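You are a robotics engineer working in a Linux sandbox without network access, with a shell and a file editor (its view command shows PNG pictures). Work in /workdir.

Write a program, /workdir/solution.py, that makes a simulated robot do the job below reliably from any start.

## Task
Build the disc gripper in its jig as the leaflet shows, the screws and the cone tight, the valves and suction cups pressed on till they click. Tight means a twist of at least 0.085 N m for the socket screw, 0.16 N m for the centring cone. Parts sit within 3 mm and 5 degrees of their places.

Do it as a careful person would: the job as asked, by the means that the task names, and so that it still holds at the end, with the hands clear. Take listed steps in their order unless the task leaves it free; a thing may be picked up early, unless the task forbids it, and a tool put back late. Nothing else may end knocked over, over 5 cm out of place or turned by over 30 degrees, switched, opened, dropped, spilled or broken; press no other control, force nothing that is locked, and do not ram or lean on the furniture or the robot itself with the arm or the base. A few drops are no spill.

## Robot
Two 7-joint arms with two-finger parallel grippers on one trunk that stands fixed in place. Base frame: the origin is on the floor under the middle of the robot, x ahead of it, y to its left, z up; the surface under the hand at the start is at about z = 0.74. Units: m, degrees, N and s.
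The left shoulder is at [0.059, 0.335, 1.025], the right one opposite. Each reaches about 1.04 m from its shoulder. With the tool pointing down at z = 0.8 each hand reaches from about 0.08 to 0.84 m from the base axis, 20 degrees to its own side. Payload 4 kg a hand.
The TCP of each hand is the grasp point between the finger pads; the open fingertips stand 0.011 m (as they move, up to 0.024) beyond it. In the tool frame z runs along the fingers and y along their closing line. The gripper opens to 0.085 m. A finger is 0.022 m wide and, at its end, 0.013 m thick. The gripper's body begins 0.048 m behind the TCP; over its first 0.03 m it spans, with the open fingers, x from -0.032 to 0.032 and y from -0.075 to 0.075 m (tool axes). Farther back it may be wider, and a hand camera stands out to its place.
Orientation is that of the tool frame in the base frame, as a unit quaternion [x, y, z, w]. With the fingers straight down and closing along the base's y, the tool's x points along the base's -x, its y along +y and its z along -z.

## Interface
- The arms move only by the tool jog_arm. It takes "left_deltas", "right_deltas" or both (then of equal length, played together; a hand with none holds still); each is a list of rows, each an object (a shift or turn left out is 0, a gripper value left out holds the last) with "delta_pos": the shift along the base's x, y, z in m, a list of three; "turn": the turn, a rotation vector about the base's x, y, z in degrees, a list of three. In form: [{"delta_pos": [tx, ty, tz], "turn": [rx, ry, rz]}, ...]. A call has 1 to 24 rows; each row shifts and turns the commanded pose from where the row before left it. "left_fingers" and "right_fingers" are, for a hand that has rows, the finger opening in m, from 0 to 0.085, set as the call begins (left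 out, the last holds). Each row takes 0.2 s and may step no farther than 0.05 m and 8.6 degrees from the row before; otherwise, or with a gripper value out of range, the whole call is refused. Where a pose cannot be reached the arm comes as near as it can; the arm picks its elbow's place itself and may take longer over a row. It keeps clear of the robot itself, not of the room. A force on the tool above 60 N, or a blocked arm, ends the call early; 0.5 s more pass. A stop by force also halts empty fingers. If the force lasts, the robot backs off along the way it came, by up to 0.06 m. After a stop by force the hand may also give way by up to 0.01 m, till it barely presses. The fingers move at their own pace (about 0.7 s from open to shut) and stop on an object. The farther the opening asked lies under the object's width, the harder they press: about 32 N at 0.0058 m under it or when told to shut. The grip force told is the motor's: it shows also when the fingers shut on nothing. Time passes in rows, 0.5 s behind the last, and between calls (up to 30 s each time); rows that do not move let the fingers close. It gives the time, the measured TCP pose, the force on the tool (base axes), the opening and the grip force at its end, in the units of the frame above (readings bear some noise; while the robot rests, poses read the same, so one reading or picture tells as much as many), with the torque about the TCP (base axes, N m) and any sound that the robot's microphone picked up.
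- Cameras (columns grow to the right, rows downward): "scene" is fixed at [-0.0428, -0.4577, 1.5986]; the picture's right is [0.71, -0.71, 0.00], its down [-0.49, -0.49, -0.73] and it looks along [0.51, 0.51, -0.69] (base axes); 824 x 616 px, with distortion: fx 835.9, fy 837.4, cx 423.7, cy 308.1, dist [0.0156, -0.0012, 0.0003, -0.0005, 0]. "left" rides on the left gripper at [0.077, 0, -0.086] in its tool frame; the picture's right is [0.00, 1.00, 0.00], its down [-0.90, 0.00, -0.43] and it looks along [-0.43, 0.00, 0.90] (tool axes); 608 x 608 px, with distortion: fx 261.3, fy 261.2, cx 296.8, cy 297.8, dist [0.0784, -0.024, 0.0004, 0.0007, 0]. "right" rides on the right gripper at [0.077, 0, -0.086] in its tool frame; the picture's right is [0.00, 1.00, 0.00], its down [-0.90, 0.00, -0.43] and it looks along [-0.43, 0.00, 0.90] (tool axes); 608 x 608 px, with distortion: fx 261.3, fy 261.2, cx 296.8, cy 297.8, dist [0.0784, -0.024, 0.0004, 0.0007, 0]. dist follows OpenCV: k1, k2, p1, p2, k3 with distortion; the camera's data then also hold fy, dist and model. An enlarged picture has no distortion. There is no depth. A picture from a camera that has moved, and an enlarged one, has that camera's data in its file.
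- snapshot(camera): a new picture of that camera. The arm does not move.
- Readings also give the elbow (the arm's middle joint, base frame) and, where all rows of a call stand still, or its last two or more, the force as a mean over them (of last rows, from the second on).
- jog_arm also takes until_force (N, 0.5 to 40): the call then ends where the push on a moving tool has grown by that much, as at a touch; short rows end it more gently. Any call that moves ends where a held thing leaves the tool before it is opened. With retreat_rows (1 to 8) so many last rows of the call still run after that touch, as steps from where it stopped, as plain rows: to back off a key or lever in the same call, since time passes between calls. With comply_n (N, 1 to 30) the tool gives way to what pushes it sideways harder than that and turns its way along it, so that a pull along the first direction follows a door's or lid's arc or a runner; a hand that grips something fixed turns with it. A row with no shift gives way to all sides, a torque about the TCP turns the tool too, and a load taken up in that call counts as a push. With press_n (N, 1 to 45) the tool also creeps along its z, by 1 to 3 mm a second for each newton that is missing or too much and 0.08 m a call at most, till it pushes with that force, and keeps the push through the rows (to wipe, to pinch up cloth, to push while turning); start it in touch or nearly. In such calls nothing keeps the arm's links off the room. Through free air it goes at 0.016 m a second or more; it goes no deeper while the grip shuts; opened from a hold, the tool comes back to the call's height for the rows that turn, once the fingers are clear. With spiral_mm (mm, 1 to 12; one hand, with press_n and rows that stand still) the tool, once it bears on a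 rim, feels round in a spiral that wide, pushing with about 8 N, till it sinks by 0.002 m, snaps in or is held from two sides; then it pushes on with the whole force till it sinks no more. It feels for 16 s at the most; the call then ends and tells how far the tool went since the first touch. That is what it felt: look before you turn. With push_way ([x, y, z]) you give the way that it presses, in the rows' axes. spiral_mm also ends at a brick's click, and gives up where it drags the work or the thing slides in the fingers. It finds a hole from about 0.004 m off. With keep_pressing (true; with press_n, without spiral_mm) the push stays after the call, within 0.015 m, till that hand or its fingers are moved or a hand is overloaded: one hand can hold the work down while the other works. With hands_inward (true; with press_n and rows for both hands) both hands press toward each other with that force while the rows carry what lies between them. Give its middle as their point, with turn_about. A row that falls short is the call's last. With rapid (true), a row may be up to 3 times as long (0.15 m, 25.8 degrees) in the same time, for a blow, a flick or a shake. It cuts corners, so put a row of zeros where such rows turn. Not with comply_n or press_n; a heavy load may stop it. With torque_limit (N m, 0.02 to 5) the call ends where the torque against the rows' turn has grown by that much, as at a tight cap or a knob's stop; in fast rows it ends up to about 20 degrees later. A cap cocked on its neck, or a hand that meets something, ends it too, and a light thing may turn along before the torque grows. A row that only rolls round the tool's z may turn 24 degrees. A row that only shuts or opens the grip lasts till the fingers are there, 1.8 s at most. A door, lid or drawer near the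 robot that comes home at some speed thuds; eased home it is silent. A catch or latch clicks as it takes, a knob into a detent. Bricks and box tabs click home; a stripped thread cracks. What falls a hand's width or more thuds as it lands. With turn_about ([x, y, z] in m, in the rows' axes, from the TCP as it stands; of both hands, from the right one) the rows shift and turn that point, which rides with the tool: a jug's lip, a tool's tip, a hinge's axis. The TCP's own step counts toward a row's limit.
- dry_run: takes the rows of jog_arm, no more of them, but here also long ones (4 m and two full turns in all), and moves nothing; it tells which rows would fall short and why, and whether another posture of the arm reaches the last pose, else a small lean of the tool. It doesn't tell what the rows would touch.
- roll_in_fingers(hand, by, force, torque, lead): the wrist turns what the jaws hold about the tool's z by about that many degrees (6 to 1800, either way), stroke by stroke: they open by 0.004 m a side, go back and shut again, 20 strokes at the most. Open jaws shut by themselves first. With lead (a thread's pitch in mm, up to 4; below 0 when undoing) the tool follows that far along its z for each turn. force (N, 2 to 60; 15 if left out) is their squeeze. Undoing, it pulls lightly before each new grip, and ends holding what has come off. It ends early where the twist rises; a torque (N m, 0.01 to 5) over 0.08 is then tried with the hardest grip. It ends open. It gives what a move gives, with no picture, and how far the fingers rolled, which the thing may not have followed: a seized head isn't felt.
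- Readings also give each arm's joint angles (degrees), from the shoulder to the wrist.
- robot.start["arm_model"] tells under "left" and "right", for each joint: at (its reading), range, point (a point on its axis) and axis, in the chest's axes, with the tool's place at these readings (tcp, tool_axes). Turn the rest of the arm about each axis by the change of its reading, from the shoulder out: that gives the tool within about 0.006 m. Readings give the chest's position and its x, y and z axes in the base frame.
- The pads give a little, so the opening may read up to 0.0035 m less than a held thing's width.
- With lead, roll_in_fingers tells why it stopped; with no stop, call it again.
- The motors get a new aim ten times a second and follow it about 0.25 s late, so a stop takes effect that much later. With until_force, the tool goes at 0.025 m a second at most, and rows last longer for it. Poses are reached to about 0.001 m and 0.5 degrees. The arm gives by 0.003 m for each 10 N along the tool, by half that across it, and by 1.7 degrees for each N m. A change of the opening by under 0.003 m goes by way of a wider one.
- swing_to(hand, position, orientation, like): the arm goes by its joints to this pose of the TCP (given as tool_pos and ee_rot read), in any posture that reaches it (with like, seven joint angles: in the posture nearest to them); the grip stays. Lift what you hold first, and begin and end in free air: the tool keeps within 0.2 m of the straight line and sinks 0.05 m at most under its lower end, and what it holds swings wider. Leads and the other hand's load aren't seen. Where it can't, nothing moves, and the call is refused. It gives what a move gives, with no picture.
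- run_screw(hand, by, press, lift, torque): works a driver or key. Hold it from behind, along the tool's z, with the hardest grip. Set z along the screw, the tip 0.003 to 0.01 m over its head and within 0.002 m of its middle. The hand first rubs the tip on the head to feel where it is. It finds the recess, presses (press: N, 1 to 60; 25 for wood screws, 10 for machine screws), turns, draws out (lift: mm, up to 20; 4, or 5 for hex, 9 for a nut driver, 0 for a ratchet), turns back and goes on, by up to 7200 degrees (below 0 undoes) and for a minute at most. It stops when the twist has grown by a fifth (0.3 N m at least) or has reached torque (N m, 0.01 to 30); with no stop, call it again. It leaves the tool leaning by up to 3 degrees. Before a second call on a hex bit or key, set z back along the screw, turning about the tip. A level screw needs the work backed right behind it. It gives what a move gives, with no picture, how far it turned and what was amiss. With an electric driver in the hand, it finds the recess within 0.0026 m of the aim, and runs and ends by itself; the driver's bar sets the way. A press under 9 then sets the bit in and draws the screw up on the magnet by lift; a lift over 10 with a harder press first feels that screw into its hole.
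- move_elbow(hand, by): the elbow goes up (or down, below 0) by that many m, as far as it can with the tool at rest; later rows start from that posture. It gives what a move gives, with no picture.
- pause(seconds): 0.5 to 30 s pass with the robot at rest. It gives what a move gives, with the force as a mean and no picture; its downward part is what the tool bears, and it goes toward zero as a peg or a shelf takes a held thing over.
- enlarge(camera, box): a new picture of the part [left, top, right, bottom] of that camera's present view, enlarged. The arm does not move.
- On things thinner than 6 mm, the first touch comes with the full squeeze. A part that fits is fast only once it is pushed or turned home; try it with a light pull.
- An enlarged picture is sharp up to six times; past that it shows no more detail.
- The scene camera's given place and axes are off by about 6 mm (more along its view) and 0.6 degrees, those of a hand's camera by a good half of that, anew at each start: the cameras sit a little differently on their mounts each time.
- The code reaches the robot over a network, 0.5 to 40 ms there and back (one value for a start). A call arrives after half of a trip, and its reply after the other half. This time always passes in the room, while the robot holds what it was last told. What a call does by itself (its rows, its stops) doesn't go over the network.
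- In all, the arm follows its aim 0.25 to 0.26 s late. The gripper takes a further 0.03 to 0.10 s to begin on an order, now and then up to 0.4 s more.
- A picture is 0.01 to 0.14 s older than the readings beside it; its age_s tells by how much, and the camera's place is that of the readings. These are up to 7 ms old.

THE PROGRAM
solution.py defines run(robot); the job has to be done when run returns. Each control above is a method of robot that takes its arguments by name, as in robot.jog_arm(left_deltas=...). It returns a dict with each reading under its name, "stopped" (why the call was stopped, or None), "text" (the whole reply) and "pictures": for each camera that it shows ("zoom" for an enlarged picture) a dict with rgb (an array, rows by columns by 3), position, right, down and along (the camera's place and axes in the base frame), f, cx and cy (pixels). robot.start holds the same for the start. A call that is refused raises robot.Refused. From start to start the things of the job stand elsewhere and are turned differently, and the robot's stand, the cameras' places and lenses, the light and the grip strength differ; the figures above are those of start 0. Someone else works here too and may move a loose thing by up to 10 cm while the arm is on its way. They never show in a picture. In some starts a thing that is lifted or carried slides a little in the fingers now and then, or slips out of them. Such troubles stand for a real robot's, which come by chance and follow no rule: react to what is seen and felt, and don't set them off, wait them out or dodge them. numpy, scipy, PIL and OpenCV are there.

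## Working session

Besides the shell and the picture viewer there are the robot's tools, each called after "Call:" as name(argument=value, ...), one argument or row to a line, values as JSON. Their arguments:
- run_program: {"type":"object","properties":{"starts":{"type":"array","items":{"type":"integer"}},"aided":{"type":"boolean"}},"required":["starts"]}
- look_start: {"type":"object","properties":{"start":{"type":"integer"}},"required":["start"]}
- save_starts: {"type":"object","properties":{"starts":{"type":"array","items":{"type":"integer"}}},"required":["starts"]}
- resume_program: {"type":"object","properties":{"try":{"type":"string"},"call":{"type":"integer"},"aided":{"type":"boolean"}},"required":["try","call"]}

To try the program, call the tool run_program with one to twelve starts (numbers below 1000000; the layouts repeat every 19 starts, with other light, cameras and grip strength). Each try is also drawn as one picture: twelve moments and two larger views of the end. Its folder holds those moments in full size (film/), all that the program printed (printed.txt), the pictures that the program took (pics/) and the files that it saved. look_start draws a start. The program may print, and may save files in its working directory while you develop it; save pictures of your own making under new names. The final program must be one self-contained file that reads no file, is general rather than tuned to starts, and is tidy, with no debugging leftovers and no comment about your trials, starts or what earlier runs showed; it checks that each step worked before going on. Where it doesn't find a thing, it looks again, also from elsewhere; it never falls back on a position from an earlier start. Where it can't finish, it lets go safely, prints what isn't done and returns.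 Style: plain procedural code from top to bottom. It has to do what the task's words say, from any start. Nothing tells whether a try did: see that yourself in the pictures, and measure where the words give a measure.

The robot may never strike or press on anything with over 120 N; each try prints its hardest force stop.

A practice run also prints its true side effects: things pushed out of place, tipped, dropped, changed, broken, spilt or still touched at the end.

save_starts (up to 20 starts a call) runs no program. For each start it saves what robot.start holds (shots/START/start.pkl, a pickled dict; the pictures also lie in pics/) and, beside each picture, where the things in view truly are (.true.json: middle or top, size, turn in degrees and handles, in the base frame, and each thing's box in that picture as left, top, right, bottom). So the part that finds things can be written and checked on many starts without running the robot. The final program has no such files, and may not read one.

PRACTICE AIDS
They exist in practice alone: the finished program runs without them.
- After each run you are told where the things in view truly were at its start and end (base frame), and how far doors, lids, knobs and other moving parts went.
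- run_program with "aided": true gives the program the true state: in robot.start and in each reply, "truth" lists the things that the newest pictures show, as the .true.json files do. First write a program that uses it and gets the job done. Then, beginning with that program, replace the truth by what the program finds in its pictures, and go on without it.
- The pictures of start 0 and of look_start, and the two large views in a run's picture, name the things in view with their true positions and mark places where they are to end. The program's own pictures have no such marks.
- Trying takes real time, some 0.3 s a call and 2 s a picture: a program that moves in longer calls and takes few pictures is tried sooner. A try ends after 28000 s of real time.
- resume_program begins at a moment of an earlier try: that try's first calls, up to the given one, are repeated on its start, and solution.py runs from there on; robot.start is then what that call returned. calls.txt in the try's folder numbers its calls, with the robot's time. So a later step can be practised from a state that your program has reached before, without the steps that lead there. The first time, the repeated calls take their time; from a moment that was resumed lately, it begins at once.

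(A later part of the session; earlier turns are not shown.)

View /tmp/a.png

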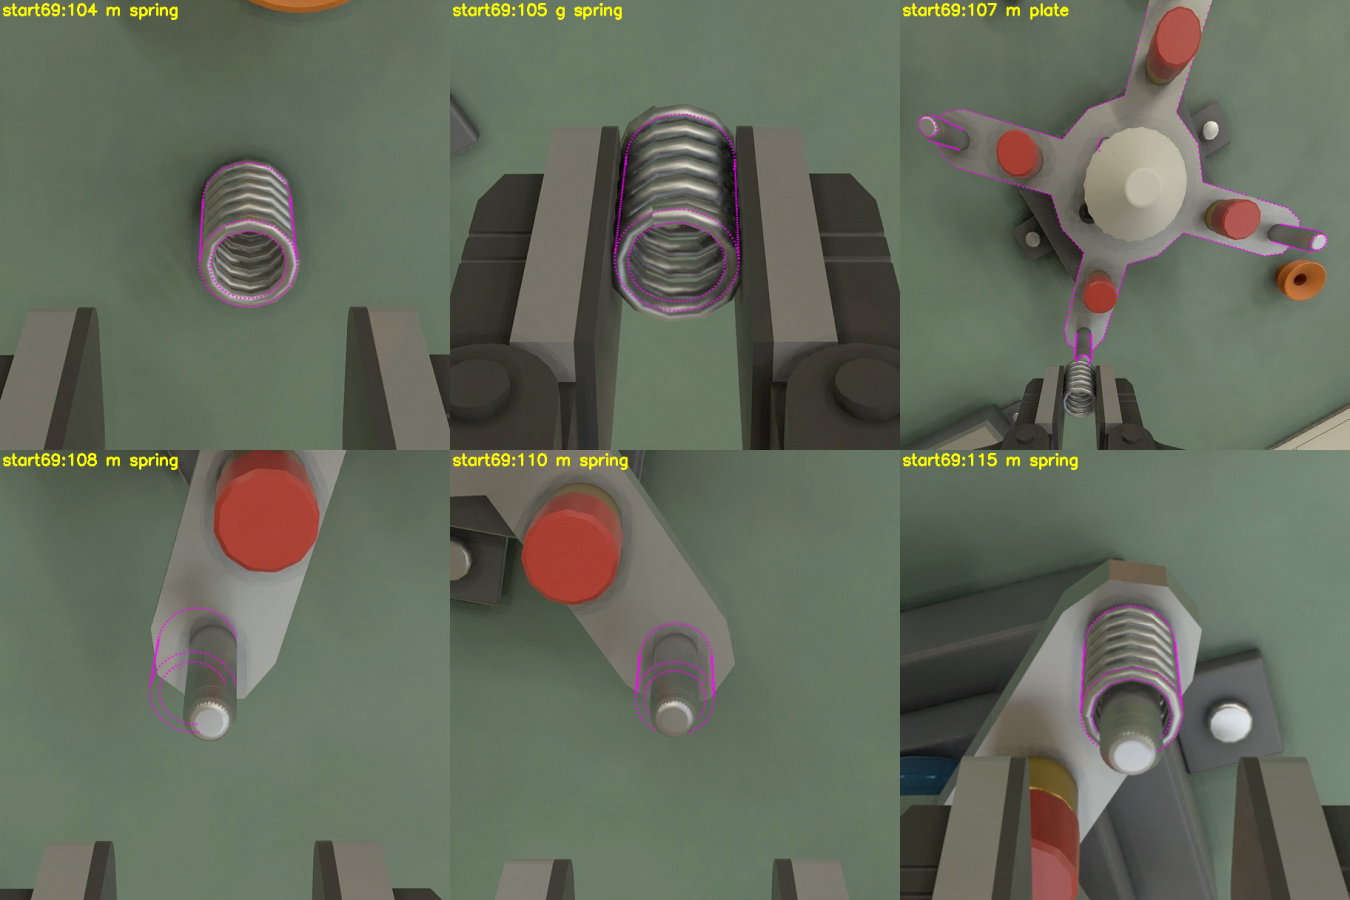

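```bash
cd /workdir && ls && wc -l p_*.py && cat p_job.py
```

```text
ba.py
bak5
bak6
bak7
bak8
build.py
cov.py
d_log.py
d_truth.py
devlib.py
dr.py
dv.py
e0.py
e1.py
e2.py
e3.py
e4.py
ed.py
ee.py
gs.py
jj.py
kl.py
lib.py
lint.py
mk.sh
ml.py
mont.py
old_job.py
p_arm.py
p_draw.py
p_fit.py
p_head.py
p_job.py
p_parts.py
p_plan.py
p_scan.py
pics
ra.py
rep.py
runs
shots
solution.py
st.py
start0
sv.py
t1.py
t10.py
t2.py
t3.py
t4.py
t5.py
t6.py
t7.py
t8.py
t9.py
tr.sh
tv.py
vt.py
x_drift.py
x_drop.py
x_key.py
x_lean.py
x_slide.py
x_state.py
x_survey.py
  223 p_arm.py
   75 p_draw.py
  227 p_fit.py
   86 p_head.py
  709 p_job.py
   72 p_parts.py
  164 p_plan.py
  442 p_scan.py
 1998 total


# ---------------------------------------------------------------- choosing a grip

def open_width(width, margin=0.013):
    return min(width + margin, 0.083)


def strain(hand, *poses):
    """How far the arm is stretched or folded beyond what it does with ease."""
    return sum(max(0, stretch(hand, pose) - 0.67, 0.42 - stretch(hand, pose)) for pose in poses)


def grasps(kind, pose, lean):
    """Tool poses in which a hand may hold a part for setting it in, leaning about its closing line."""
    pinch = [0, 0, kind.hold - 0.014 + (0.0015 if lean else 0)]
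    first, step = {"plate": (0, 90), "key": (90, 180)}.get(kind.name, (0, 15))
    return [pose @ tool_pose(pinch, yaw) @ pose_of(turn=rotation([0, lean, 0])) @ pose_of([0, 0, -0.014])
            for yaw in range(first, 360, step)]


def choices(job, part, poses, width, points):
    """The hands and grasps that reach the part, see it on the way there, and have room among the points.

    After a mishap their worth varies a little, so that the next attempt differs.
    """
    for grasp in poses:
        hover = backed_off(grasp)
        hands = [hand for hand in job.hands if within_reach(hand, grasp, hover)]
        if not hands or not in_sight(points, hover, middle_of(part)):
            continue
        room = clearance(points, grasp, open_width(width))
        if room > LEAST_ROOM and lean_of(grasp) < 175:
            way = [backed_off(grasp, HOVER / 2)] + [shifted(hover, UP * rise) for rise in (0, 0.03, 0.06)]
            room = min(room, *(clearance(points, pose, open_width(width)) for pose in way))
        for hand in hands if room > LEAST_ROOM else ():
            worth = (min(room, 0.003) + 0.2 * min(room, 0.012) - 0.03 * strain(hand, grasp)
                     + 0.0004 * job.mishaps * job.dice.random())
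            yield SimpleNamespace(part=part, hand=hand, grasp=grasp, width=width, room=room, worth=worth)


def viewpoint(kind, release):
    """Where the hand stops on its way to the release, to see both its part and the seat."""
    height = max(kind.gap, 0.055) if kind.back else kind.gap
    return shifted(release, UP * height - unit(release[:3, 0] * [1, 1, 0]) * kind.back)


def releases(hand, kind, grip, target, points, step):
    """The tool poses in which the hand can set its part on the target, with the room that each leaves; best first."""
    options = []
    points = apart_from(points, kind, target)
    for yaw in range(0, 360, step):
        pose = target @ upright([0, 0, 0], yaw) @ inverse(grip)
        if within_reach(hand, pose, viewpoint(kind, pose)):
            room = clearance(points, pose, open_width(kind.width, 0.008))
            options.append((min(room, 0.004) + 0.1 * min(room, 0.015) - 0.01 * strain(hand, pose)
                            - 3e-6 * abs(abs(wrist_roll(hand, pose)) - 100), room, pose))
    return [option[1:] for option in sorted(options, key=lambda option: -option[0])]


def best_release(hand, kind, grip, target, points):
    return (releases(hand, kind, grip, target, points, kind.repeat or 15) or [(-np.inf, None)])[0]


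def plan(job, parts, targets, leans):
    """The choice that leaves the most room for taking a part and for setting it on a target, with the least lean."""
    options = []
    ends = obstacles(job, *parts)
    for lean in leans:
        for part in (part for part in parts if is_standing(part) or part.kind.name == "plate"):
            kind, known = part.kind, {}
            for choice in choices(job, part, grasps(kind, part.pose, lean), kind.width, surroundings(job, part)):
                hand = choice.hand
                if kind.repeat or hand.side not in known:
                    known[hand.side] = [best_release(hand, kind, inverse(choice.grasp) @ part.pose, target, ends)
                                        for target in targets]
                room, release = max(known[hand.side], key=lambda option: option[0])
                if release is not None:
                    choice.room = min(choice.room, room)
                    choice.worth += (min(room, 0.003) + 0.1 * min(room, 0.012) - 0.03 * strain(hand, release)
                                     - 1e-4 * abs(lean)
                                     - 3e-6 * abs(tool_yaw(hand, release) - tool_yaw(hand, choice.grasp)))
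                    options.append(choice)
        if any(option.room > 0.002 for option in options):
            break
    return max(options, key=lambda option: option.worth, default=None)


def ways_to_rest(kind, grip):
    """The poses, over the origin, in which a leaning hand can set down a part that it holds so; most upright first."""
    leans = np.arange(-37, 54)
    turns = DOWN @ rotation(np.outer(leans, [0, 1, 0])) @ grip[:3, :3]
    tilts = np.degrees(np.arccos(np.clip(turns[:, 2, 2], -1, 1)))
    nearest = [(rest, np.argmin(np.abs(tilts - rest) + 0.1 * np.abs(leans))) for rest in kind.rests]
    ways = [turns[index] if rest else np.eye(3) for rest, index in nearest if abs(tilts[index] - rest) < 4.5]
    return [resting(kind, np.zeros(3), turn) for turn in ways + [DOWN @ grip[:3, :3]]]


def holds_of(part, band, held, turn):
    """Tool poses with this turn whose pads lie well on the band, and touch no floor here or when setting down.

    Gives for each the pose, the part's width, how deep the band lies in the pads, and the tilt that it can be left in.
    """
    kind = part.kind
    band = transform(part.pose, np.linspace(*band, 9))
    across = (transform(part.pose, held) - band[4]) @ turn[:, 1]
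    width, tip = np.ptp(across), fingertip(np.ptp(across))
    offsets = np.array(list(product(range(-12, 13), [-(across.min() + across.max()) / 2 / MM], range(25)))) * MM
    x, _, z = np.moveaxis(offsets[:, None] + (band - band[4]) @ turn, -1, 0)
    depths = np.clip(np.minimum(0.011 - np.abs(x), tip - z), 0, 0.003).mean(1)
    places = band[4] - offsets @ turn.T
    corners = places[:, None] + np.array([(-0.011, 0, tip), (0.011, 0, tip)]) @ turn.T
    rest = ways_to_rest(kind, pose_of(turn=turn.T) @ part.pose)[0]
    heights = np.minimum(corners[..., 2] - part.level, transform(rest @ inverse(part.pose), corners)[..., 2])
    depths[heights.min(1) < 0.0008] = -1
    best = {np.argmax(depths - 0.1 * np.abs(offsets[:, 0] - aside) - 0.02 * np.abs(offsets[:, 2] - tip + 0.01))
            for aside in (0, -0.007, 0.007)}
    return [(pose_of(places[index], turn), width, depths[index] - 0.1 * abs(offsets[index, 0]), lean_of(rest))
            for index in best if depths[index] > 0.001 and width < 0.075]


def ways_to_hold(part):
    """The ways to take a fallen part, the surest first.

    Each has the ends of a band on the part, the height from which on it lies between the pads, tool yaws and leans.
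    """
    kind, slope = part.kind, abs(lean_of(part.pose) - 90)
    if kind.name == "plate":
        return []
    band = np.outer(kind.band, UP)
    if kind.name == "key":
        yaws = yaw_of(part.pose) + np.array([0, 180])
        wings = [[(0, side * y, KEY_LENGTH) for y in (0.018, 0.032)] for side in (-1, 1)]
        return [(band, 0.054, yaws, STEEP_LEANS)] + [(wing, 0.0975, yaws + 90, (0, 15, -15)) for wing in wings]
    heading = np.degrees(np.arctan2(part.pose[1, 2], part.pose[0, 2]))
    step = 15 if slope > 80 else 90 if slope < 10 and kind.radius < 0.015 else 180
    return [(band, 0, heading + np.arange(0, 360, step), STEEP_LEANS),
            (band, 0, heading + np.arange(0, 360, 15), range(-40, 60, 8))]


def best_hold(job, part):
    """The choice by which a part in any pose can be taken away and left most nearly upright, if there is one."""
    kind, options = part.kind, []
    for band, lowest, yaws, leans in ways_to_hold(part):
        held = kind.points[:, 2] >= lowest
        points = np.vstack([surroundings(job, part), transform(part.pose, kind.points[~held])])
        for yaw, lean in product(yaws, leans):
            turn = rotation([0, 0, yaw]) @ DOWN @ rotation([0, lean, 0])
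            for grasp, width, depth, left in holds_of(part, band, kind.points[held], turn):
                for choice in choices(job, part, [grasp], width, points):
                    homeless = (kind.name == "key" and left < 2
                                and way_home(job, choice.hand, part, inverse(grasp) @ part.pose) is None)
                    choice.left = 90 if homeless else left
                    choice.worth += depth - 1e-4 * choice.left - 2e-5 * abs(lean)
                    options.append(choice)
        if options:
            return max(options, key=lambda option: option.worth)


def key_home(job):
    return named(job, "rack")[0].pose @ KEY_HOME


def way_home(job, hand, key, grip):
    """The tool pose in which a hand that has the key by the ends of its handle stands it in its tube, if there is one."""
    options = releases(hand, key.kind, grip, key_home(job), obstacles(job, key), 15)
    return options[0][1] if options and options[0][0] > 0.003 else None


def finished_work(job):
    """Points on the plate, the cone and the cups as they will stand over the jig."""
    plate = named(job, "jig")[0].pose @ upright(UP * 0.063)
    placed = [("plate", (0, 0, 0)), ("cone", (0, 0, 8))] + [("cup", (*at, 30)) for at in POSTS]
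    return np.vstack([transform(plate, KINDS[name].points + np.multiply(at, MM)) for name, at in placed])


def room_on_bench(job, part):
    """How far each cell of the bench lies from its edge and from the other things."""
    free = job.ground.copy()
    free[cells_of(np.vstack([obstacles(job, part), finished_work(job)]))] = False
    return ndimage.distance_transform_edt(free) * CELL


def free_spots(job, part):
    """Places on the bench that are well clear of other things; first those in easy reach and far from its edge."""
    room = room_on_bench(job, part)
    far = np.max([np.linalg.norm(BENCH[..., :2] - hand.shoulder[:2], axis=-1) for hand in job.hands], 0)
    worth = np.minimum(room, part.kind.radius + 0.07) - 0.3 * np.maximum(far - 0.62, 0) - 0.01 * far
    worth -= 0.15 * np.maximum(0.45 - BENCH[..., 0], 0)
    worth[room < part.kind.radius + 0.025] = -np.inf
    spots = []
    while len(spots) < 30 and worth.max() > -np.inf:
        spots.append(upright(BENCH[np.unravel_index(worth.argmax(), worth.shape)]))
        worth[np.linalg.norm(BENCH - spots[-1][:3, 3], axis=-1) < 0.07] = -np.inf
    return spots


# ---------------------------------------------------------------- picking up and setting in

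def reach_down(job, hand, part, grasp):
    """Brings the open fingers round the part. Close over a floor, they feel for it to get their height right."""
    gap = pad_height(grasp, hand.opening) - part.level
    move(job, hand, backed_off(grasp), rest=0)
    if move(job, hand, shifted(grasp, UP * max(0.004 - gap, 0)), until_force=6, rest=0):
        raise lost(job, part, "is in the way of the fingers")
    if gap < 0.013 and (is_standing(part) or part.kind.name != "plate"):
        if move(job, hand, shifted(grasp, -UP * (gap + 0.004)), step=0.001, until_force=3):
            move(job, hand, shifted(hand.pose, UP * gap), rest=0)
        else:
            move(job, hand, grasp, rest=0)


def pick(job, choice):
    """Lifts the chosen part. A doubtful one is only looked at, as the choice may then be another."""
    hand, part, grasp = choice.hand, choice.part, choice.grasp
    travel(job, hand, backed_off(grasp), open_width(choice.width))
    if part.doubtful:
        look_over(job, hand, part)
        part.doubtful = False
        return
    grip = inverse(grasp) @ part.pose
    if not measure(job, hand, part):
        raise lost(job, part, "is not where it was")
    reach_down(job, hand, part, levelled(part.pose) @ inverse(grip))
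    if abs(set_fingers(job, hand, 0) - choice.width) > 0.004:
        set_fingers(job, hand, open_width(choice.width))
        raise lost(job, part, "is not between the fingers")
    hand.part, hand.grip, hand.width, part.racked = part, grip, choice.width, False
    lifted = shifted(hand.pose, UP * 0.004)
    move(job, hand, lifted, backed_off(lifted, HOVER - 0.004), step=0.012)


def line_up(job, hand, support, seats):
    """Brings the held part over one of the seats (poses in the support's frame), by what the camera shows of both.

    Gives that seat and the tool pose in which the part sits in it.
    """
    kind, points = hand.part.kind, obstacles(job)
    if kind.name == "key":
        see_handle(job, hand)
    options = [(*best_release(hand, kind, hand.grip, support.pose @ seat, points), seat) for seat in seats]
    _, release, seat = max(options, key=lambda option: option[0])
    if release is None:
        raise Trouble(f"the {kind.name} cannot reach its place in this grip")
    seated = inverse(support.pose) @ release @ hand.grip
    travel(job, hand, viewpoint(kind, release))
    if not (see_key(job, hand) if kind.name == "key" else measure_grip(job, hand)):
        raise Trouble(f"the {kind.name} has shifted in the fingers")
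    if not measure(job, hand, support):
        raise Trouble(f"the {support.kind.name} is not seen")
    release = support.pose @ seated @ inverse(hand.grip)
    move(job, hand, at_height(release, hand.pose[2, 3]), shifted(release, UP * kind.gap), step=0.015)
    if support.kind.name == "plate" and measure(job, hand, support, strict=True):
        release = support.pose @ seated @ inverse(hand.grip)
        move(job, hand, shifted(release, UP * kind.gap), rest=0)
    return seat, release


def lower(job, hand, release):
    """Lowers the held part into its seat, feeling round for the opening if it bears on the rim."""
    kind = hand.part.kind
    move(job, hand, shifted(release, -UP * 0.004), step=0.002, until_force=4 if kind.radius < 0.02 else 8)
    if hand.pose[2, 3] - release[2, 3] > kind.entry or kind.name == "screw":
        move(job, hand, rest=3, press_n=8, spiral_mm=4, push_way=[0, 0, -1])
    if hand.pose[2, 3] - release[2, 3] > kind.entry:
        raise Trouble(f"the {kind.name} does not go in")


def let_go(job, hand, pose):
    """Leaves the held part in the pose and draws the hand back."""
    part, hand.part = hand.part, None
    part.pose = pose
    set_fingers(job, hand, max(hand.opening, open_width(hand.width, 0.008)))
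    move(job, hand, backed_off(hand.pose), step=0.015)
    return part


def check_seated(job, hand, part, support):
    """Makes sure that a part that was let go stands where it was put, if need be by a look from elsewhere."""
< truncated lines 356-449 >
...work would shut it in."""
    if part.level > TABLE or not is_standing(part):
        return True
    kind, work = part.kind, finished_work(job)
    if kind.name in ("block", "plate") or np.linalg.norm(work - part.pose[:3, 3], axis=1).min() > 0.12:
        return False
    poses = [grasp for lean in LEANS for grasp in grasps(kind, part.pose, lean)]
    points = np.vstack([surroundings(job, part), work])
    return not any(choice.room > 0.002 for choice in choices(job, part, poses, kind.width, points))


def tidy_up(job):
    for _ in range(20):
        part = next((thing for thing in job.things if is_loose(thing) and stands_badly(job, thing)), None)
        if part is None:
            return
        shift_part(job, part)
    raise GiveUp("a part cannot be stood up")


def fetch(job, name, targets, leans=LEANS):
    """Gives a hand that holds a part of this kind in a grip that suits one of the targets.

    A part that no hand can take straight there is first put down where both reach it.
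    """
    for _ in range(10):
        for hand in job.hands:
            if hand.part:
                return hand
        parts = [thing for thing in named(job, name) if not thing.mounted]
        choice = plan(job, parts, targets, leans)
        if choice:
            pick(job, choice)
        else:
            shift_part(job, parts[0])
    raise GiveUp(f"no hand can bring the {name} to its place")


# ---------------------------------------------------------------- the key

def tip_of(hand):
    return transform(hand.pose, hand.grip[:3, 3])


def hold_tip_at(hand, tip):
    """Notes where the key's tip is in the tool frame. The key swivels about the middle of its handle."""
    axis = unit(np.array([0, 0, tip[2] - KEY_LENGTH]) - tip)
    hand.grip = pose_of(tip, rotation(np.degrees(np.cross(hand.grip[:3, 2], axis))) @ hand.grip[:3, :3])


def see_tip(hand, view, reach):
    """Corrects the place of the key's tip in the hand, across the fingers. Tells whether it was seen."""
    first = search(view, KEY_TIP, [hand.pose @ pose_of(hand.grip[:3, 3])], reach)
    seen, share = refine_from_round(view, KEY_TIP, first, 0.0013, [0.001, 0.001, 1e-5, 0.3, 0.3, 0.3])
    if share >= 0.6:
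        hold_tip_at(hand, transform(inverse(hand.pose), seen[:3, 3]))
    return share >= 0.6


def see_key(job, hand):
    return see_handle(job, hand) | see_tip(hand, view_of(job, hand, tip_of(hand), 0.02), 0.008)


def key_at(hand, tip, yaw):
    """The tool pose that has the key upright with its tip at the point; at full stretch it leans toward the shoulder."""
    turn = rotation([0, 0, yaw]) @ DOWN @ rotation(np.degrees(np.cross(hand.grip[:3, 2], -UP)))
    inward = unit(np.cross(UP, hand.shoulder - tip))
    for lean in np.arange(0, 8, 0.25):
        pose = pose_of(tip, rotation(inward * lean) @ turn) @ pose_of(-hand.grip[:3, 3])
        if stretch(hand, shifted(pose, UP * 0.01)) < ARM_LENGTH:
            break
    return pose


def yaw_for(hand, point, roll):
    """The tool's yaw that has the wrist at this roll over the point."""
    return roll + bearing(hand, point) + 160 * hand.sign


def gauge_key(job, hand, plate, screw):
    """Sets the key's tip lightly on a bare place of the plate beside the screw, to learn where it is in the hand.

    Tells whether the key sits well enough to work with.
    """
    see_handle(job, hand)
    if hand.grip[2, 3] > 0.115 or abs(hand.grip[0, 3]) > 0.012:
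        return False
    outward = unit(transform(inverse(plate.pose), screw.pose[:3, 3]) * [1, 1, 0])
    place = rotation([0, 0, 45]) @ outward * 0.029 + UP * 0.008
    yaw = yaw_for(hand, plate.pose[:3, 3], 120)
    travel(job, hand, key_at(hand, transform(plate.pose, place) + UP * 0.035, yaw))
    if not measure(job, hand, plate):
        raise Trouble("the plate is not seen")
    if not see_tip(hand, view_of(job, hand, tip_of(hand), 0.025), 0.015):
        return False
    move(job, hand, key_at(hand, transform(plate.pose, place) + UP * 0.02, yaw), step=0.006, rest=0)
    if not move(job, hand, key_at(hand, transform(plate.pose, place) - UP * 0.012, yaw), step=0.002, until_force=4):
        raise Trouble("the key's tip touches nothing")
    measure(job, hand, plate)
    sight = tip_of(hand) - transform(hand.pose, hand.mount[:3, 3])
    tip = tip_of(hand) + sight * (transform(plate.pose, place)[2] - tip_of(hand)[2]) / sight[2]
    hold_tip_at(hand, transform(inverse(hand.pose), tip))
    move(job, hand, key_at(hand, tip + UP * 0.02, yaw), step=0.01, rest=0)
    return True


def head_of(screw):
    return transform(screw.pose, [0, 0, 0.0219])


def recess_yaw(view, head):
    """The direction of a corner of the recess, from how far its dark reaches out along the rim that faces the camera."""
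    sight = head - view["pose"][:3, 3]
    angles = np.arctan2(sight[1], sight[0]) + np.radians(np.arange(-90, 90, 2))
    rays = np.stack([np.cos(angles), np.sin(angles), 0 * angles], 1)
    pixels = project(view, head + MM * (rays[:, None] * np.linspace(2.4, 3.1, 8)[:, None] - 0.5 * UP)).astype(np.float32)
    dark = -np.log(cv2.remap(view["rgb"], pixels[..., 0], pixels[..., 1], cv2.INTER_LINEAR).mean(2) + 8).mean(1)
    dark -= ndimage.uniform_filter1d(dark, 30)
    return np.degrees(np.angle((dark * np.hanning(len(dark)) * np.exp(6j * angles)).sum())) / 6


def see_head(view, screw):
    """Corrects the screw's place and turn from a picture of its head."""
    pose = search(view, SCREW_HEAD, [screw.pose], 0.004)
    pose, _ = refine_from_round(view, SCREW_HEAD, pose, 0.0007, [0.001, 0.001, 1e-5, 0.01, 0.01, 0.01])
    pose = upright(pose[:3, 3], recess_yaw(view, transform(pose, [0, 0, 0.0219])))
    pose, share = refine_from_round(view, SCREW_HEAD + HEXAGON, pose, 0.0003, [0.001, 0.001, 1e-5, 0.01, 0.01, 1])
    if share < 0.4:
        raise Trouble("the screw's head is not seen")
    screw.pose = upright(pose[:3, 3], recess_yaw(view, transform(pose, [0, 0, 0.0219])))


def aim_key(job, hand, screw):
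    """Looks at key and recess. Gives the tool's yaw in which they are alike, with the wrist wound back."""
    first = yaw_for(hand, head_of(screw), 130)
    for _ in range(3):
        yaw = first + wrap(yaw_of(screw.pose) + 30 - first, 60)
        move(job, hand, key_at(hand, head_of(screw) + UP * 0.004, yaw) @ pose_of([-0.008, 0, 0]), step=0.01, rest=2)
        touches = job.reply[hand.side + "_force"][2] > 3
        view, before = view_of(job, hand, head_of(screw), 0.02), tip_of(hand)
        if touches or not see_tip(hand, view, 0.006) or np.linalg.norm(tip_of(hand) - before) > 0.0015:
            raise Trouble("the key has shifted in the fingers")
        see_head(view, screw)
        twist = wrap(yaw_of(screw.pose) + 30 - yaw, 60)
        if abs(twist) < 12:
            break
    return yaw + twist


def engage(job, hand, screw):
    """Puts the key's tip into the screw's recess. How hard it then bears tells whether it went in."""
    for _ in range(5):
        yaw = aim_key(job, hand, screw)
        move(job, hand, key_at(hand, head_of(screw) + UP * 0.003, yaw), step=0.004)
        move(job, hand, shifted(hand.pose, -UP * (0.003 + RECESS + 2 * GIVE)), step=0.0015, rest=4)
        push = job.reply[hand.side + "_force"][2]
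        if push < 6:
            screw.pose = shifted(screw.pose, UP * (push - 2) * GIVE / 2)
            return
        rise = max(0, (push - 2) * GIVE - RECESS)
        screw.pose = shifted(screw.pose, UP * rise)
        move(job, hand, shifted(hand.pose, UP * (0.009 + rise)), step=0.003, rest=0)
    raise Trouble("the key finds no recess")


def turn_key(job, hand, angle, **options):
    """Turns the key about its shaft and follows the thread. Tells whether the twist has stopped it."""
    tip, axis = tip_of(hand), (hand.pose @ hand.grip)[:3, 2]
    poses = [pose_of(tip + axis * LEAD * turn / 360, rotation(axis * turn)) @ pose_of(-tip) @ hand.pose
             for turn in np.linspace(0, angle, int(abs(angle) / 7.5) + 2)[1:]]
    return move(job, hand, *poses, **options)


def pull_up(job, hand):
    """Turns the key on by small steps. Tells whether the screw has come tight."""
    for _ in range(14):
        if wrist_roll(hand, hand.pose) > -165:
            turn_key(job, hand, -2.5, rest=3)
            if job.reply[hand.side + "_wrist_torque"][2] >= SCREW_TORQUE:
                return True
    return False


# ---------------------------------------------------------------- the steps of the leaflet

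def set_in(job, name, support, seats, fasten=None, leans=LEANS):
    """Sets one part of this kind into one of the seats, which is then taken off the list."""
    job.seats = [Thing(KINDS[name], support.pose @ seat, support.pose[2, 3] + max(seat[2, 3], 0.008)) for seat in seats]
    hand = fetch(job, name, [thing.pose for thing in job.seats], leans)
    seat, release = line_up(job, hand, support, seats)
    job.clicked = False
    lower(job, hand, release)
    if fasten:
        fasten(job, hand)
    part = let_go(job, hand, release @ hand.grip)
    part.mounted = bool(fasten)
    if fasten is not press_home:
        check_seated(job, hand, part, support)
    part.mounted, job.seats = True, []
    seats[:] = [other for other in seats if other is not seat]


def press_home(job, hand):
    """Presses the held part down, harder and harder, till it clicks."""
    for force in (12, 20, 30, 40):
        if not job.clicked:
            move(job, hand, rest=8, press_n=force, push_way=[0, 0, -1])
    if not job.clicked:
        raise Trouble(f"the {hand.part.kind.name} does not click home")


def spin_tight(job, hand):
    """Screws the held cone down with the fingers."""
    for _ in range(6):
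        reply = command(job, hand, "roll_in_fingers", hand=hand.side, by=1800, force=15, torque=CONE_TORQUE, lead=1.0)
        if "torque" in (reply["stopped"] or ""):
            return
    let_go(job, hand, hand.pose @ hand.grip)
    raise GiveUp("the cone does not come tight")


def tighten(job, plate, screw):
    """Drives the screw down with the key, stroke by stroke, till it is tight."""
    hand = fetch(job, "key", [key_home(job)], (0,))
    if not gauge_key(job, hand, plate, screw):
        put_down(job, hand)
        raise Trouble("the key needs a fresh grip")
    for _ in range(14):
        engage(job, hand, screw)
        start = wrist_roll(hand, hand.pose)
        tight = turn_key(job, hand, -150 - start, torque_limit=0.1) and pull_up(job, hand)
        turned = wrist_roll(hand, hand.pose) - start
        screw.pose = screw.pose @ upright(UP * LEAD * turned / 360, turned)
        screw.pose = at_height(screw.pose, max(screw.pose[2, 3], plate.pose[2, 3] - 0.0085))
        turn_key(job, hand, 4, rest=0)
        move(job, hand, shifted(hand.pose, UP * 0.01), step=0.003, rest=0)
        if tight:
            if screw.pose[2, 3] > plate.pose[2, 3] - 0.005:
                raise GiveUp("a screw has seized before its head is down")
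            return
    raise Trouble("the screw does not come tight")


def return_key(job):
    """Has the key end in its tube, with its handle turned as it was found."""
    empty_hands(job)
    if abs(wrap(yaw_of(named(job, "key")[0].pose) - yaw_of(key_home(job)), 180)) > 15:
        put_down(job, fetch(job, "key", [key_home(job)], (0,)))


def lift_clear(job):
    for hand in job.hands:
        if hand.pose[2, 3] < 0.95:
            move(job, hand, backed_off(hand.pose, 0.02), drawn_in(hand, backed_off(hand.pose), np.inf), step=0.012)


def recover(job):
    """Gets the hands clear and, unless the work with the key just goes on, has every loose part found and standing."""
    lift_clear(job)
    if missing(job) or not any(hand.part in named(job, "key") and hand.width == hand.part.kind.width for hand in job.hands):
        empty_hands(job)
        look_again(job)
        tidy_up(job)


def insist(job, step, *arguments):
    """Runs a step. After a mishap it recovers and runs the step again."""
    for job.mishaps in range(12):
        try:
            if job.mishaps:
                recover(job)
            return step(job, *arguments)
        except Trouble as trouble:
            print(f"Trying again, as {trouble}.")
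    raise GiveUp("a step keeps failing")


def fill(job, name, support, places, height, fasten=None, leans=LEANS):
    seats = [upright(np.r_[place, height] * MM) for place in places]
    while seats:
        insist(job, set_in, name, named(job, support)[0], seats, fasten, leans)


def get_ready(job):
    for hand in job.hands:
        move(job, hand, parked(hand), fingers=0.03)
        calibrate(job, hand)
    survey(job)


def mount_screws(job):
    block, plate = named(job, "block")[0], named(job, "plate")[0]
    threads = transform(inverse(plate.pose) @ block.pose, [(-0.019, 0, 0), (0.019, 0, 0)])[:, :2] / MM
    fill(job, "screw", "plate", [min(spokes(19), key=lambda at: np.linalg.norm(at - thread)) for thread in threads], -1.7)
    for screw in named(job, "screw"):
        insist(job, tighten, plate, screw)
    insist(job, return_key)


def stand_down(job):
    """Puts down whatever a hand still holds, and parks both hands."""
    for hand in job.hands:
        for _ in range(3):
            try:
                lift_clear(job)
                if hand.part:
                    put_down(job, hand)
                travel(job, hand, parked(hand))
                break
            except Trouble as trouble:
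                print(f"While clearing the hands, {trouble}.")


STEPS = [
    ("find the parts", lambda job: insist(job, get_ready)),
    ("make room round the jig", lambda job: insist(job, tidy_up)),
    ("set the block into the jig", lambda job: insist(job, set_in, "block", named(job, "jig")[0], [upright(UP * 0.025, 90)])),
    ("set the plate on the block", lambda job: fill(job, "plate", "block", [(0, 0)], 38)),
    ("screw the plate down and put the key back", mount_screws),
    ("screw the cone on", lambda job: fill(job, "cone", "plate", [(0, 0)], 8, spin_tight, (0,))),
    ("press the valves on", lambda job: fill(job, "valve", "plate", NIPPLES, 8, press_home)),
    ("set the springs on the posts", lambda job: fill(job, "spring", "plate", POSTS, 8)),
    ("press the cups on", lambda job: fill(job, "cup", "plate", POSTS, 30, press_home))]


def run(robot):
    job = SimpleNamespace(robot=robot, reply=robot.start, things=[], seats=[], duds=[], wall=np.zeros((0, 3)),
                          clicked=False, mishaps=0, dice=np.random.default_rng(0),
                          ground=np.zeros(BENCH.shape[:2], bool), last_seen=np.array([0.55, 0, TABLE]),
                          hands=[new_hand(robot.start, side) for side in ("left", "right")])
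    for done, (_, step) in enumerate(STEPS):
        try:
            step(job)
        except GiveUp as reason:
            print(f"Stopped, as {reason}. Still to do: " + "; ".join(what for what, _ in STEPS[done:]) + ".")
            break
    stand_down(job)
```

```bash
cd /workdir && cat p_head.py p_parts.py
```

```text
"""Builds the disc gripper in its jig with two arms and their hand cameras.

Lengths are in metres and angles in degrees, except in the part drawings, which are in millimetres.
A pose is a 4 x 4 matrix in the base frame.
"""
from dataclasses import dataclass
from itertools import product
from types import SimpleNamespace

import cv2
import numpy as np
from scipy import ndimage
from scipy.optimize import least_squares
from scipy.spatial import cKDTree
from scipy.spatial.transform import Rotation

MM = 0.001
UP = np.array([0.0, 0.0, 1.0])


# ---------------------------------------------------------------- poses

def pose_of(position=(0, 0, 0), turn=None):
    pose = np.eye(4)
    pose[:3, 3] = position
    if turn is not None:
        pose[:3, :3] = turn
    return pose


def rotation(vector):
    return Rotation.from_rotvec(np.asarray(vector, float), degrees=True).as_matrix()


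def rotation_vector(turn):
    return Rotation.from_matrix(turn).as_rotvec(degrees=True)


def upright(position, yaw=0.0):
    return pose_of(position, rotation([0, 0, yaw]))


def shifted(pose, shift):
    return pose_of(pose[:3, 3] + shift, pose[:3, :3])


def at_height(pose, z):
    return shifted(pose, UP * (z - pose[2, 3]))


def nudged(pose, change):
    """The pose shifted by change[:3] and turned about its own origin by change[3:]."""
    return pose_of(pose[:3, 3] + change[:3], rotation(change[3:]) @ pose[:3, :3])


def difference(pose, origin):
    return np.r_[pose[:3, 3] - origin[:3, 3], rotation_vector(pose[:3, :3] @ origin[:3, :3].T)]


def transform(pose, points):
    return np.asarray(points, float) @ pose[:3, :3].T + pose[:3, 3]


def inverse(pose):
    return pose_of(-pose[:3, :3].T @ pose[:3, 3], pose[:3, :3].T)


def unit(vectors):
    return vectors / (np.linalg.norm(vectors, axis=-1, keepdims=True) + 1e-12)


def wrap(angle, period=360.0):
    return (angle + period / 2) % period - period / 2


def yaw_of(pose):
    return np.degrees(np.arctan2(-pose[0, 1], pose[1, 1]))


def lean_of(pose):
    return np.degrees(np.arccos(np.clip(pose[2, 2], -1, 1)))


def levelled(pose, limit=2.0):
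    return upright(pose[:3, 3], yaw_of(pose)) if lean_of(pose) < limit else pose



JIG = [pocket(oblong(25.1, 37.1), 41), prism(oblong(56.2, 68.3), 26, 41, "top"),
       prism(oblong(78.3, 98.2), 0, 26, "top"), prism(oblong(23.3, 145.9), 0, 7.2, "top"),
       hole(4.4, 10.1, (0, 62)), hole(4.4, 10.1, (0, -62))]
RACK = [lathe([(11.9, 33), (11.9, 60.3)], rings=[1]), hole(4.7, 60.3), prism(oblong(40, 159, (0, 44.5)), 0, 33, "top"),
        prism(oblong(23.2, 202, (0, 44.5)), 0, 6, "top"), hole(4.6, 9, (0, -46.8)), hole(4.6, 9, (0, 135.8)),
        hole(3.25, 33, (0, 64.5)), hole(3.25, 33, (0, 104.5))]
HANDLE = rounded_box((16, 69.4, 20.4), (0, 0, 107), 5.5)
KEY = [HANDLE, prism(oblong(15, 68), 98, 116, ""), lathe([(2.6, 0.6), (2.6, 97)], rings=[0])]
TIP_CORNERS = np.c_[spokes(2.85, -90, 6)[:4], np.full(4, -0.15)]
KEY_TIP = [strokes(*zip(TIP_CORNERS, TIP_CORNERS[1:]), pieces=16), strokes(*zip(TIP_CORNERS, TIP_CORNERS - [0, 0, 6]))]
BLOCK = ([lathe([(28.05, 17.8), (28.05, 38)]), prism(oblong(36, 24), 0, 16, "")]
         + [peg(3, 38, 50.4, at, 1.07) for at in spokes(19.05, 90, 2)]
         + [hole(2.93, 38, at) for at in spokes(19.05, 0, 2)])
PLATE_OUTLINE = [rotation([0, 0, 45 + 90 * quarter])[:2, :2] @ corner for quarter in range(4)
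                 for corner in [(24.05, -24.05), (32, -11.05), (74, -11.05), (81.8, -7.8), (85, 0), (81.8, 7.8),
                                (74, 11.05), (32, 11.05)]]
NIPPLES, POSTS = spokes(45, 45), spokes(74, 45)
PLATE = ([prism(PLATE_OUTLINE, 0, 8, "top"), peg(3.45, 8, 21.8, (0, 0), 0.5)] + [hole(3.27, 8, at) for at in spokes(19)]
         + [peg(2.93, 8, 17.5, at, 0.7) for at in NIPPLES] + [peg(3.95, 8, 38.4, at) for at in POSTS])
SCREW = [lathe([(2.5, 0), (3.05, 0.7), (3.05, 15.86), (4.88, 15.86), (4.88, 21.5), (4.63, 21.9)], rings=[0, 3, 5]),
         hole(3.28, 21.9)]
SCREW_HEAD = [lathe([(4.88, 15.86), (4.88, 21.5), (4.63, 21.9)], rings=[1, 2]), hole(3.28, 21.9)]
HEXAGON = [strokes(*zip(*(np.c_[spokes(2.95, first, 6), np.full(6, 21.4)] for first in (0, 60))), pieces=4)]
CONE = [lathe([(11, 0), (11, 17.8), (18.78, 17.8), (18.78, 30), (18.16, 31.1), (5.47, 48.55)], rings=[2, 4, 5]),
        hole(10.2, 0), hole(5.1, 0)]
VALVE = [lathe([(7, 1), (7, 10.85), (7.53, 11.15), (7.53, 23.2), (6.76, 24.4)], rings=[0, 2, 4])]
SPRING = [lathe([(6.6, 1.5), (6.6, 21.35)]), hole(5.12, 21.65)]
CUP = [lathe([(8, 0), (8, 9.5), (12.53, 12.5), (8.3, 16.3), (13, 21.95), (12.7, 22.4), (5.2, 16.25)], rings=[0, 2, 4]),
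       hole(4.2, 16.55), hole(4.1, 0)]


def kind_of(name, drawing, tint, count, repeat=0, match=0.6, rests=(0,), slants=(), **lengths):
    """What the program knows of one kind of thing.

    repeat: the turn after which it looks the same (0 if round).
    match: the share of its edges that a picture must show for it to count as seen.
    rests: the tilts of its axis in which it can be left on the bench. slants: others in which it may be found.
    bare: how much of its foot lacks the tint.
    width: across the grip. band: the stretch of its axis with that width. hold: the TCP's height over its foot.
    gap: how high over its seat it is lined up. back: how far the hand steps back there to see past it.
    entry: if it bears higher than this over its seat, it has missed the opening.
    """
    lengths = {name: np.multiply(length, MM) for name, length in {"back": 0, "bare": 0, **lengths}.items()}
    points = np.unique(np.vstack([np.zeros(3), *slices_of(drawing, 12)]).round(2), axis=0) * MM
    return SimpleNamespace(name=name, drawing=drawing, points=points, tint=tint, count=count, repeat=repeat,
                           match=match, rests=rests, slants=slants, **lengths)


KINDS = {kind.name: kind for kind in [
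    kind_of("jig", JIG, "grey", 1, 180, 0.5, radius=75, height=40),
    kind_of("rack", RACK, "grey", 1, 360, 0.5, radius=60, height=60),
    kind_of("key", KEY, "orange", 1, 360, 0.3, (0, 87, 180), (55, 72, 103, 120, 150), radius=36, height=117, bare=97,
            width=16, band=(99, 115), hold=101, gap=55, entry=20),
    kind_of("block", BLOCK, "blue", 1, 180, 0.6, (0, 90), (50, 62, 140, 156), radius=28, height=50,
            width=56, band=(18, 38), hold=41, gap=24, back=35, entry=8),
    kind_of("plate", PLATE, "grey", 1, 90, 0.5, (0,), (10, 20, 30), radius=85, height=38,
            width=68, hold=18.5, gap=20, back=40, entry=6),
    kind_of("screw", SCREW, "black", 2, 0, 0.35, (0, 83, 180), radius=5, height=22,
            width=10, band=(16, 22), hold=35.5, gap=18, back=50, entry=4.5),
    kind_of("cone", CONE, "grey", 1, 0, 0.5, (0, 90), (126,), radius=19, height=48,
            width=37, band=(18, 30), hold=36, gap=22, back=50, entry=9),
    kind_of("valve", VALVE, "red", 4, 0, 0.5, (0, 90, 180), radius=7.5, height=24, bare=11,
            width=14.8, band=(11, 24), hold=29, gap=17, back=55, entry=6),
    kind_of("spring", SPRING, "grey", 4, 0, 0.33, (0, 90), radius=7, height=22,
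            width=13.7, band=(3, 21), hold=28, gap=37, back=50, entry=24),
    kind_of("cup", CUP, "orange", 4, 0, 0.5, (0, 90, 180), radius=13, height=22,
            width=25, band=(12, 22), hold=29, gap=18, back=50, entry=6)]}
RACK_TOP = 0.033
KEY_HOME = upright([0, 0, 0.025])
IN_RACK = [("key", KEY_HOME), ("screw", upright([0, 0.0645, 0.024])), ("screw", upright([0, 0.1045, 0.024]))]
```

```bash
cd /workdir && sed -n 250,365p p_job.py
```

```text
        raise Trouble(f"the {support.kind.name} is not seen")
    release = support.pose @ seated @ inverse(hand.grip)
    move(job, hand, at_height(release, hand.pose[2, 3]), shifted(release, UP * kind.gap), step=0.015)
    if support.kind.name == "plate" and measure(job, hand, support, strict=True):
        release = support.pose @ seated @ inverse(hand.grip)
        move(job, hand, shifted(release, UP * kind.gap), rest=0)
    return seat, release


def lower(job, hand, release):
    """Lowers the held part into its seat, feeling round for the opening if it bears on the rim."""
    kind = hand.part.kind
    move(job, hand, shifted(release, -UP * 0.004), step=0.002, until_force=4 if kind.radius < 0.02 else 8)
    if hand.pose[2, 3] - release[2, 3] > kind.entry or kind.name == "screw":
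        move(job, hand, rest=3, press_n=8, spiral_mm=4, push_way=[0, 0, -1])
    if hand.pose[2, 3] - release[2, 3] > kind.entry:
        raise Trouble(f"the {kind.name} does not go in")


def let_go(job, hand, pose):
    """Leaves the held part in the pose and draws the hand back."""
    part, hand.part = hand.part, None
    part.pose = pose
    set_fingers(job, hand, max(hand.opening, open_width(hand.width, 0.008)))
    move(job, hand, backed_off(hand.pose), step=0.015)
    return part


def check_seated(job, hand, part, support):
    """Makes sure that a part that was let go stands where it was put, if need be by a look from elsewhere."""
    place, slack = part.pose, {"key": 0.009, "screw": 0.003}.get(part.kind.name, 0.004)
    for attempt in range(3):
        if attempt:
            yaw = tool_yaw(hand, hand.pose) - np.sign(wrist_roll(hand, hand.pose)) * 50
            travel(job, hand, drawn_in(hand, tool_pose(hand.pose[:3, 3] + UP * 0.015, yaw), np.inf))
            seat = inverse(support.pose) @ place
            measure(job, hand, support)
            part.pose = place = support.pose @ seat
        if measure(job, hand, part) and (np.abs(difference(part.pose, place)[:3]) < [slack, slack, 0.003]).all():
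            return
        part.pose = place
    if part.mounted:
        raise GiveUp(f"the {part.kind.name} is fast but not in its place")
    raise lost(job, part, "does not stand where it was put")


def feel_for_tube(job, hand, release):
    """Lowers the key at spots round the aim till its tip finds the tube. Gives the tool pose in which it sits there."""
    travel(job, hand, shifted(release, UP * 0.055))
    for offset in np.vstack([(0, 0), *(spokes(0.0028 * ring, 0, 6 * ring) for ring in (1, 2, 3))]):
        aim = shifted(release, np.r_[offset, 0])
        move(job, hand, shifted(aim, UP * 0.042), step=0.005)
        move(job, hand, aim, step=0.002, until_force=3)
        if hand.pose[2, 3] - aim[2, 3] < hand.part.kind.entry:
            return aim
        move(job, hand, shifted(aim, UP * 0.042), step=0.005, rest=0)


def put_key_back(job, hand):
    """Stands the held key in its tube. Tells whether the hand's grip allows that."""
    rack = named(job, "rack")[0]
    if hand.width == hand.part.kind.width:
        _, release = line_up(job, hand, rack, [KEY_HOME])
        lower(job, hand, release)
    else:
        aim = way_home(job, hand, hand.part, hand.grip)
        release = None if aim is None else feel_for_tube(job, hand, aim)
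        if release is None:
            return False
    key = let_go(job, hand, levelled(release @ hand.grip, 10))
    key.racked, key.level = True, TABLE + RACK_TOP
    check_seated(job, hand, key, rack)
    return True


def release_on_bench(job, hand):
    """A tool pose that leaves the held part on a free spot: upright, or else so that the next grip can right it."""
    kind, fallback = hand.part.kind, None
    spots, points, free = free_spots(job, hand.part), obstacles(job), room_on_bench(job, hand.part) > 0.02
    for rest in ways_to_rest(kind, hand.grip):
        stands = lean_of(rest) < 2
        options = [] if stands and kind.name == "key" else (
            release for spot in spots
            for room, release in releases(hand, kind, hand.grip @ inverse(rest), spot, points, 15)[::3]
            if room > 0.003 and free[cells_of(transform(release @ hand.grip, kind.points))].all())
        for _, release in zip(range(16), options):
            sequel = None if stands else best_hold(job, Thing(kind, release @ hand.grip))
            if stands or sequel and sequel.left < lean_of(rest) - 30:
                return release
            fallback = release if fallback is None else fallback
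    if fallback is None:
        raise Trouble(f"there is no place to put the {kind.name} down")
    return fallback


def put_down(job, hand):
    """Leaves the key in its tube, or the held thing on a free spot, where it is then to be looked for."""
    if hand.part.kind.name == "key" and put_key_back(job, hand):
        return
    release = release_on_bench(job, hand)
    travel(job, hand, shifted(release, UP * 0.025))
    move(job, hand, shifted(release, -UP * 0.006), step=0.002, until_force=4)
    forget(job, let_go(job, hand, release @ hand.grip))


def shift_part(job, part):
    """Makes one move toward having the part stand on a free spot. If it is hemmed in, a neighbour goes first."""
    for thing in [part] + neighbours(job, part, 0.05):
        choice = plan(job, [thing], free_spots(job, thing)[:3], LEANS) or best_hold(job, thing)
        if choice:
            pick(job, choice)
            empty_hands(job)
            return look_again(job)
    raise lost(job, part, "lies where no hand can get at it")
```

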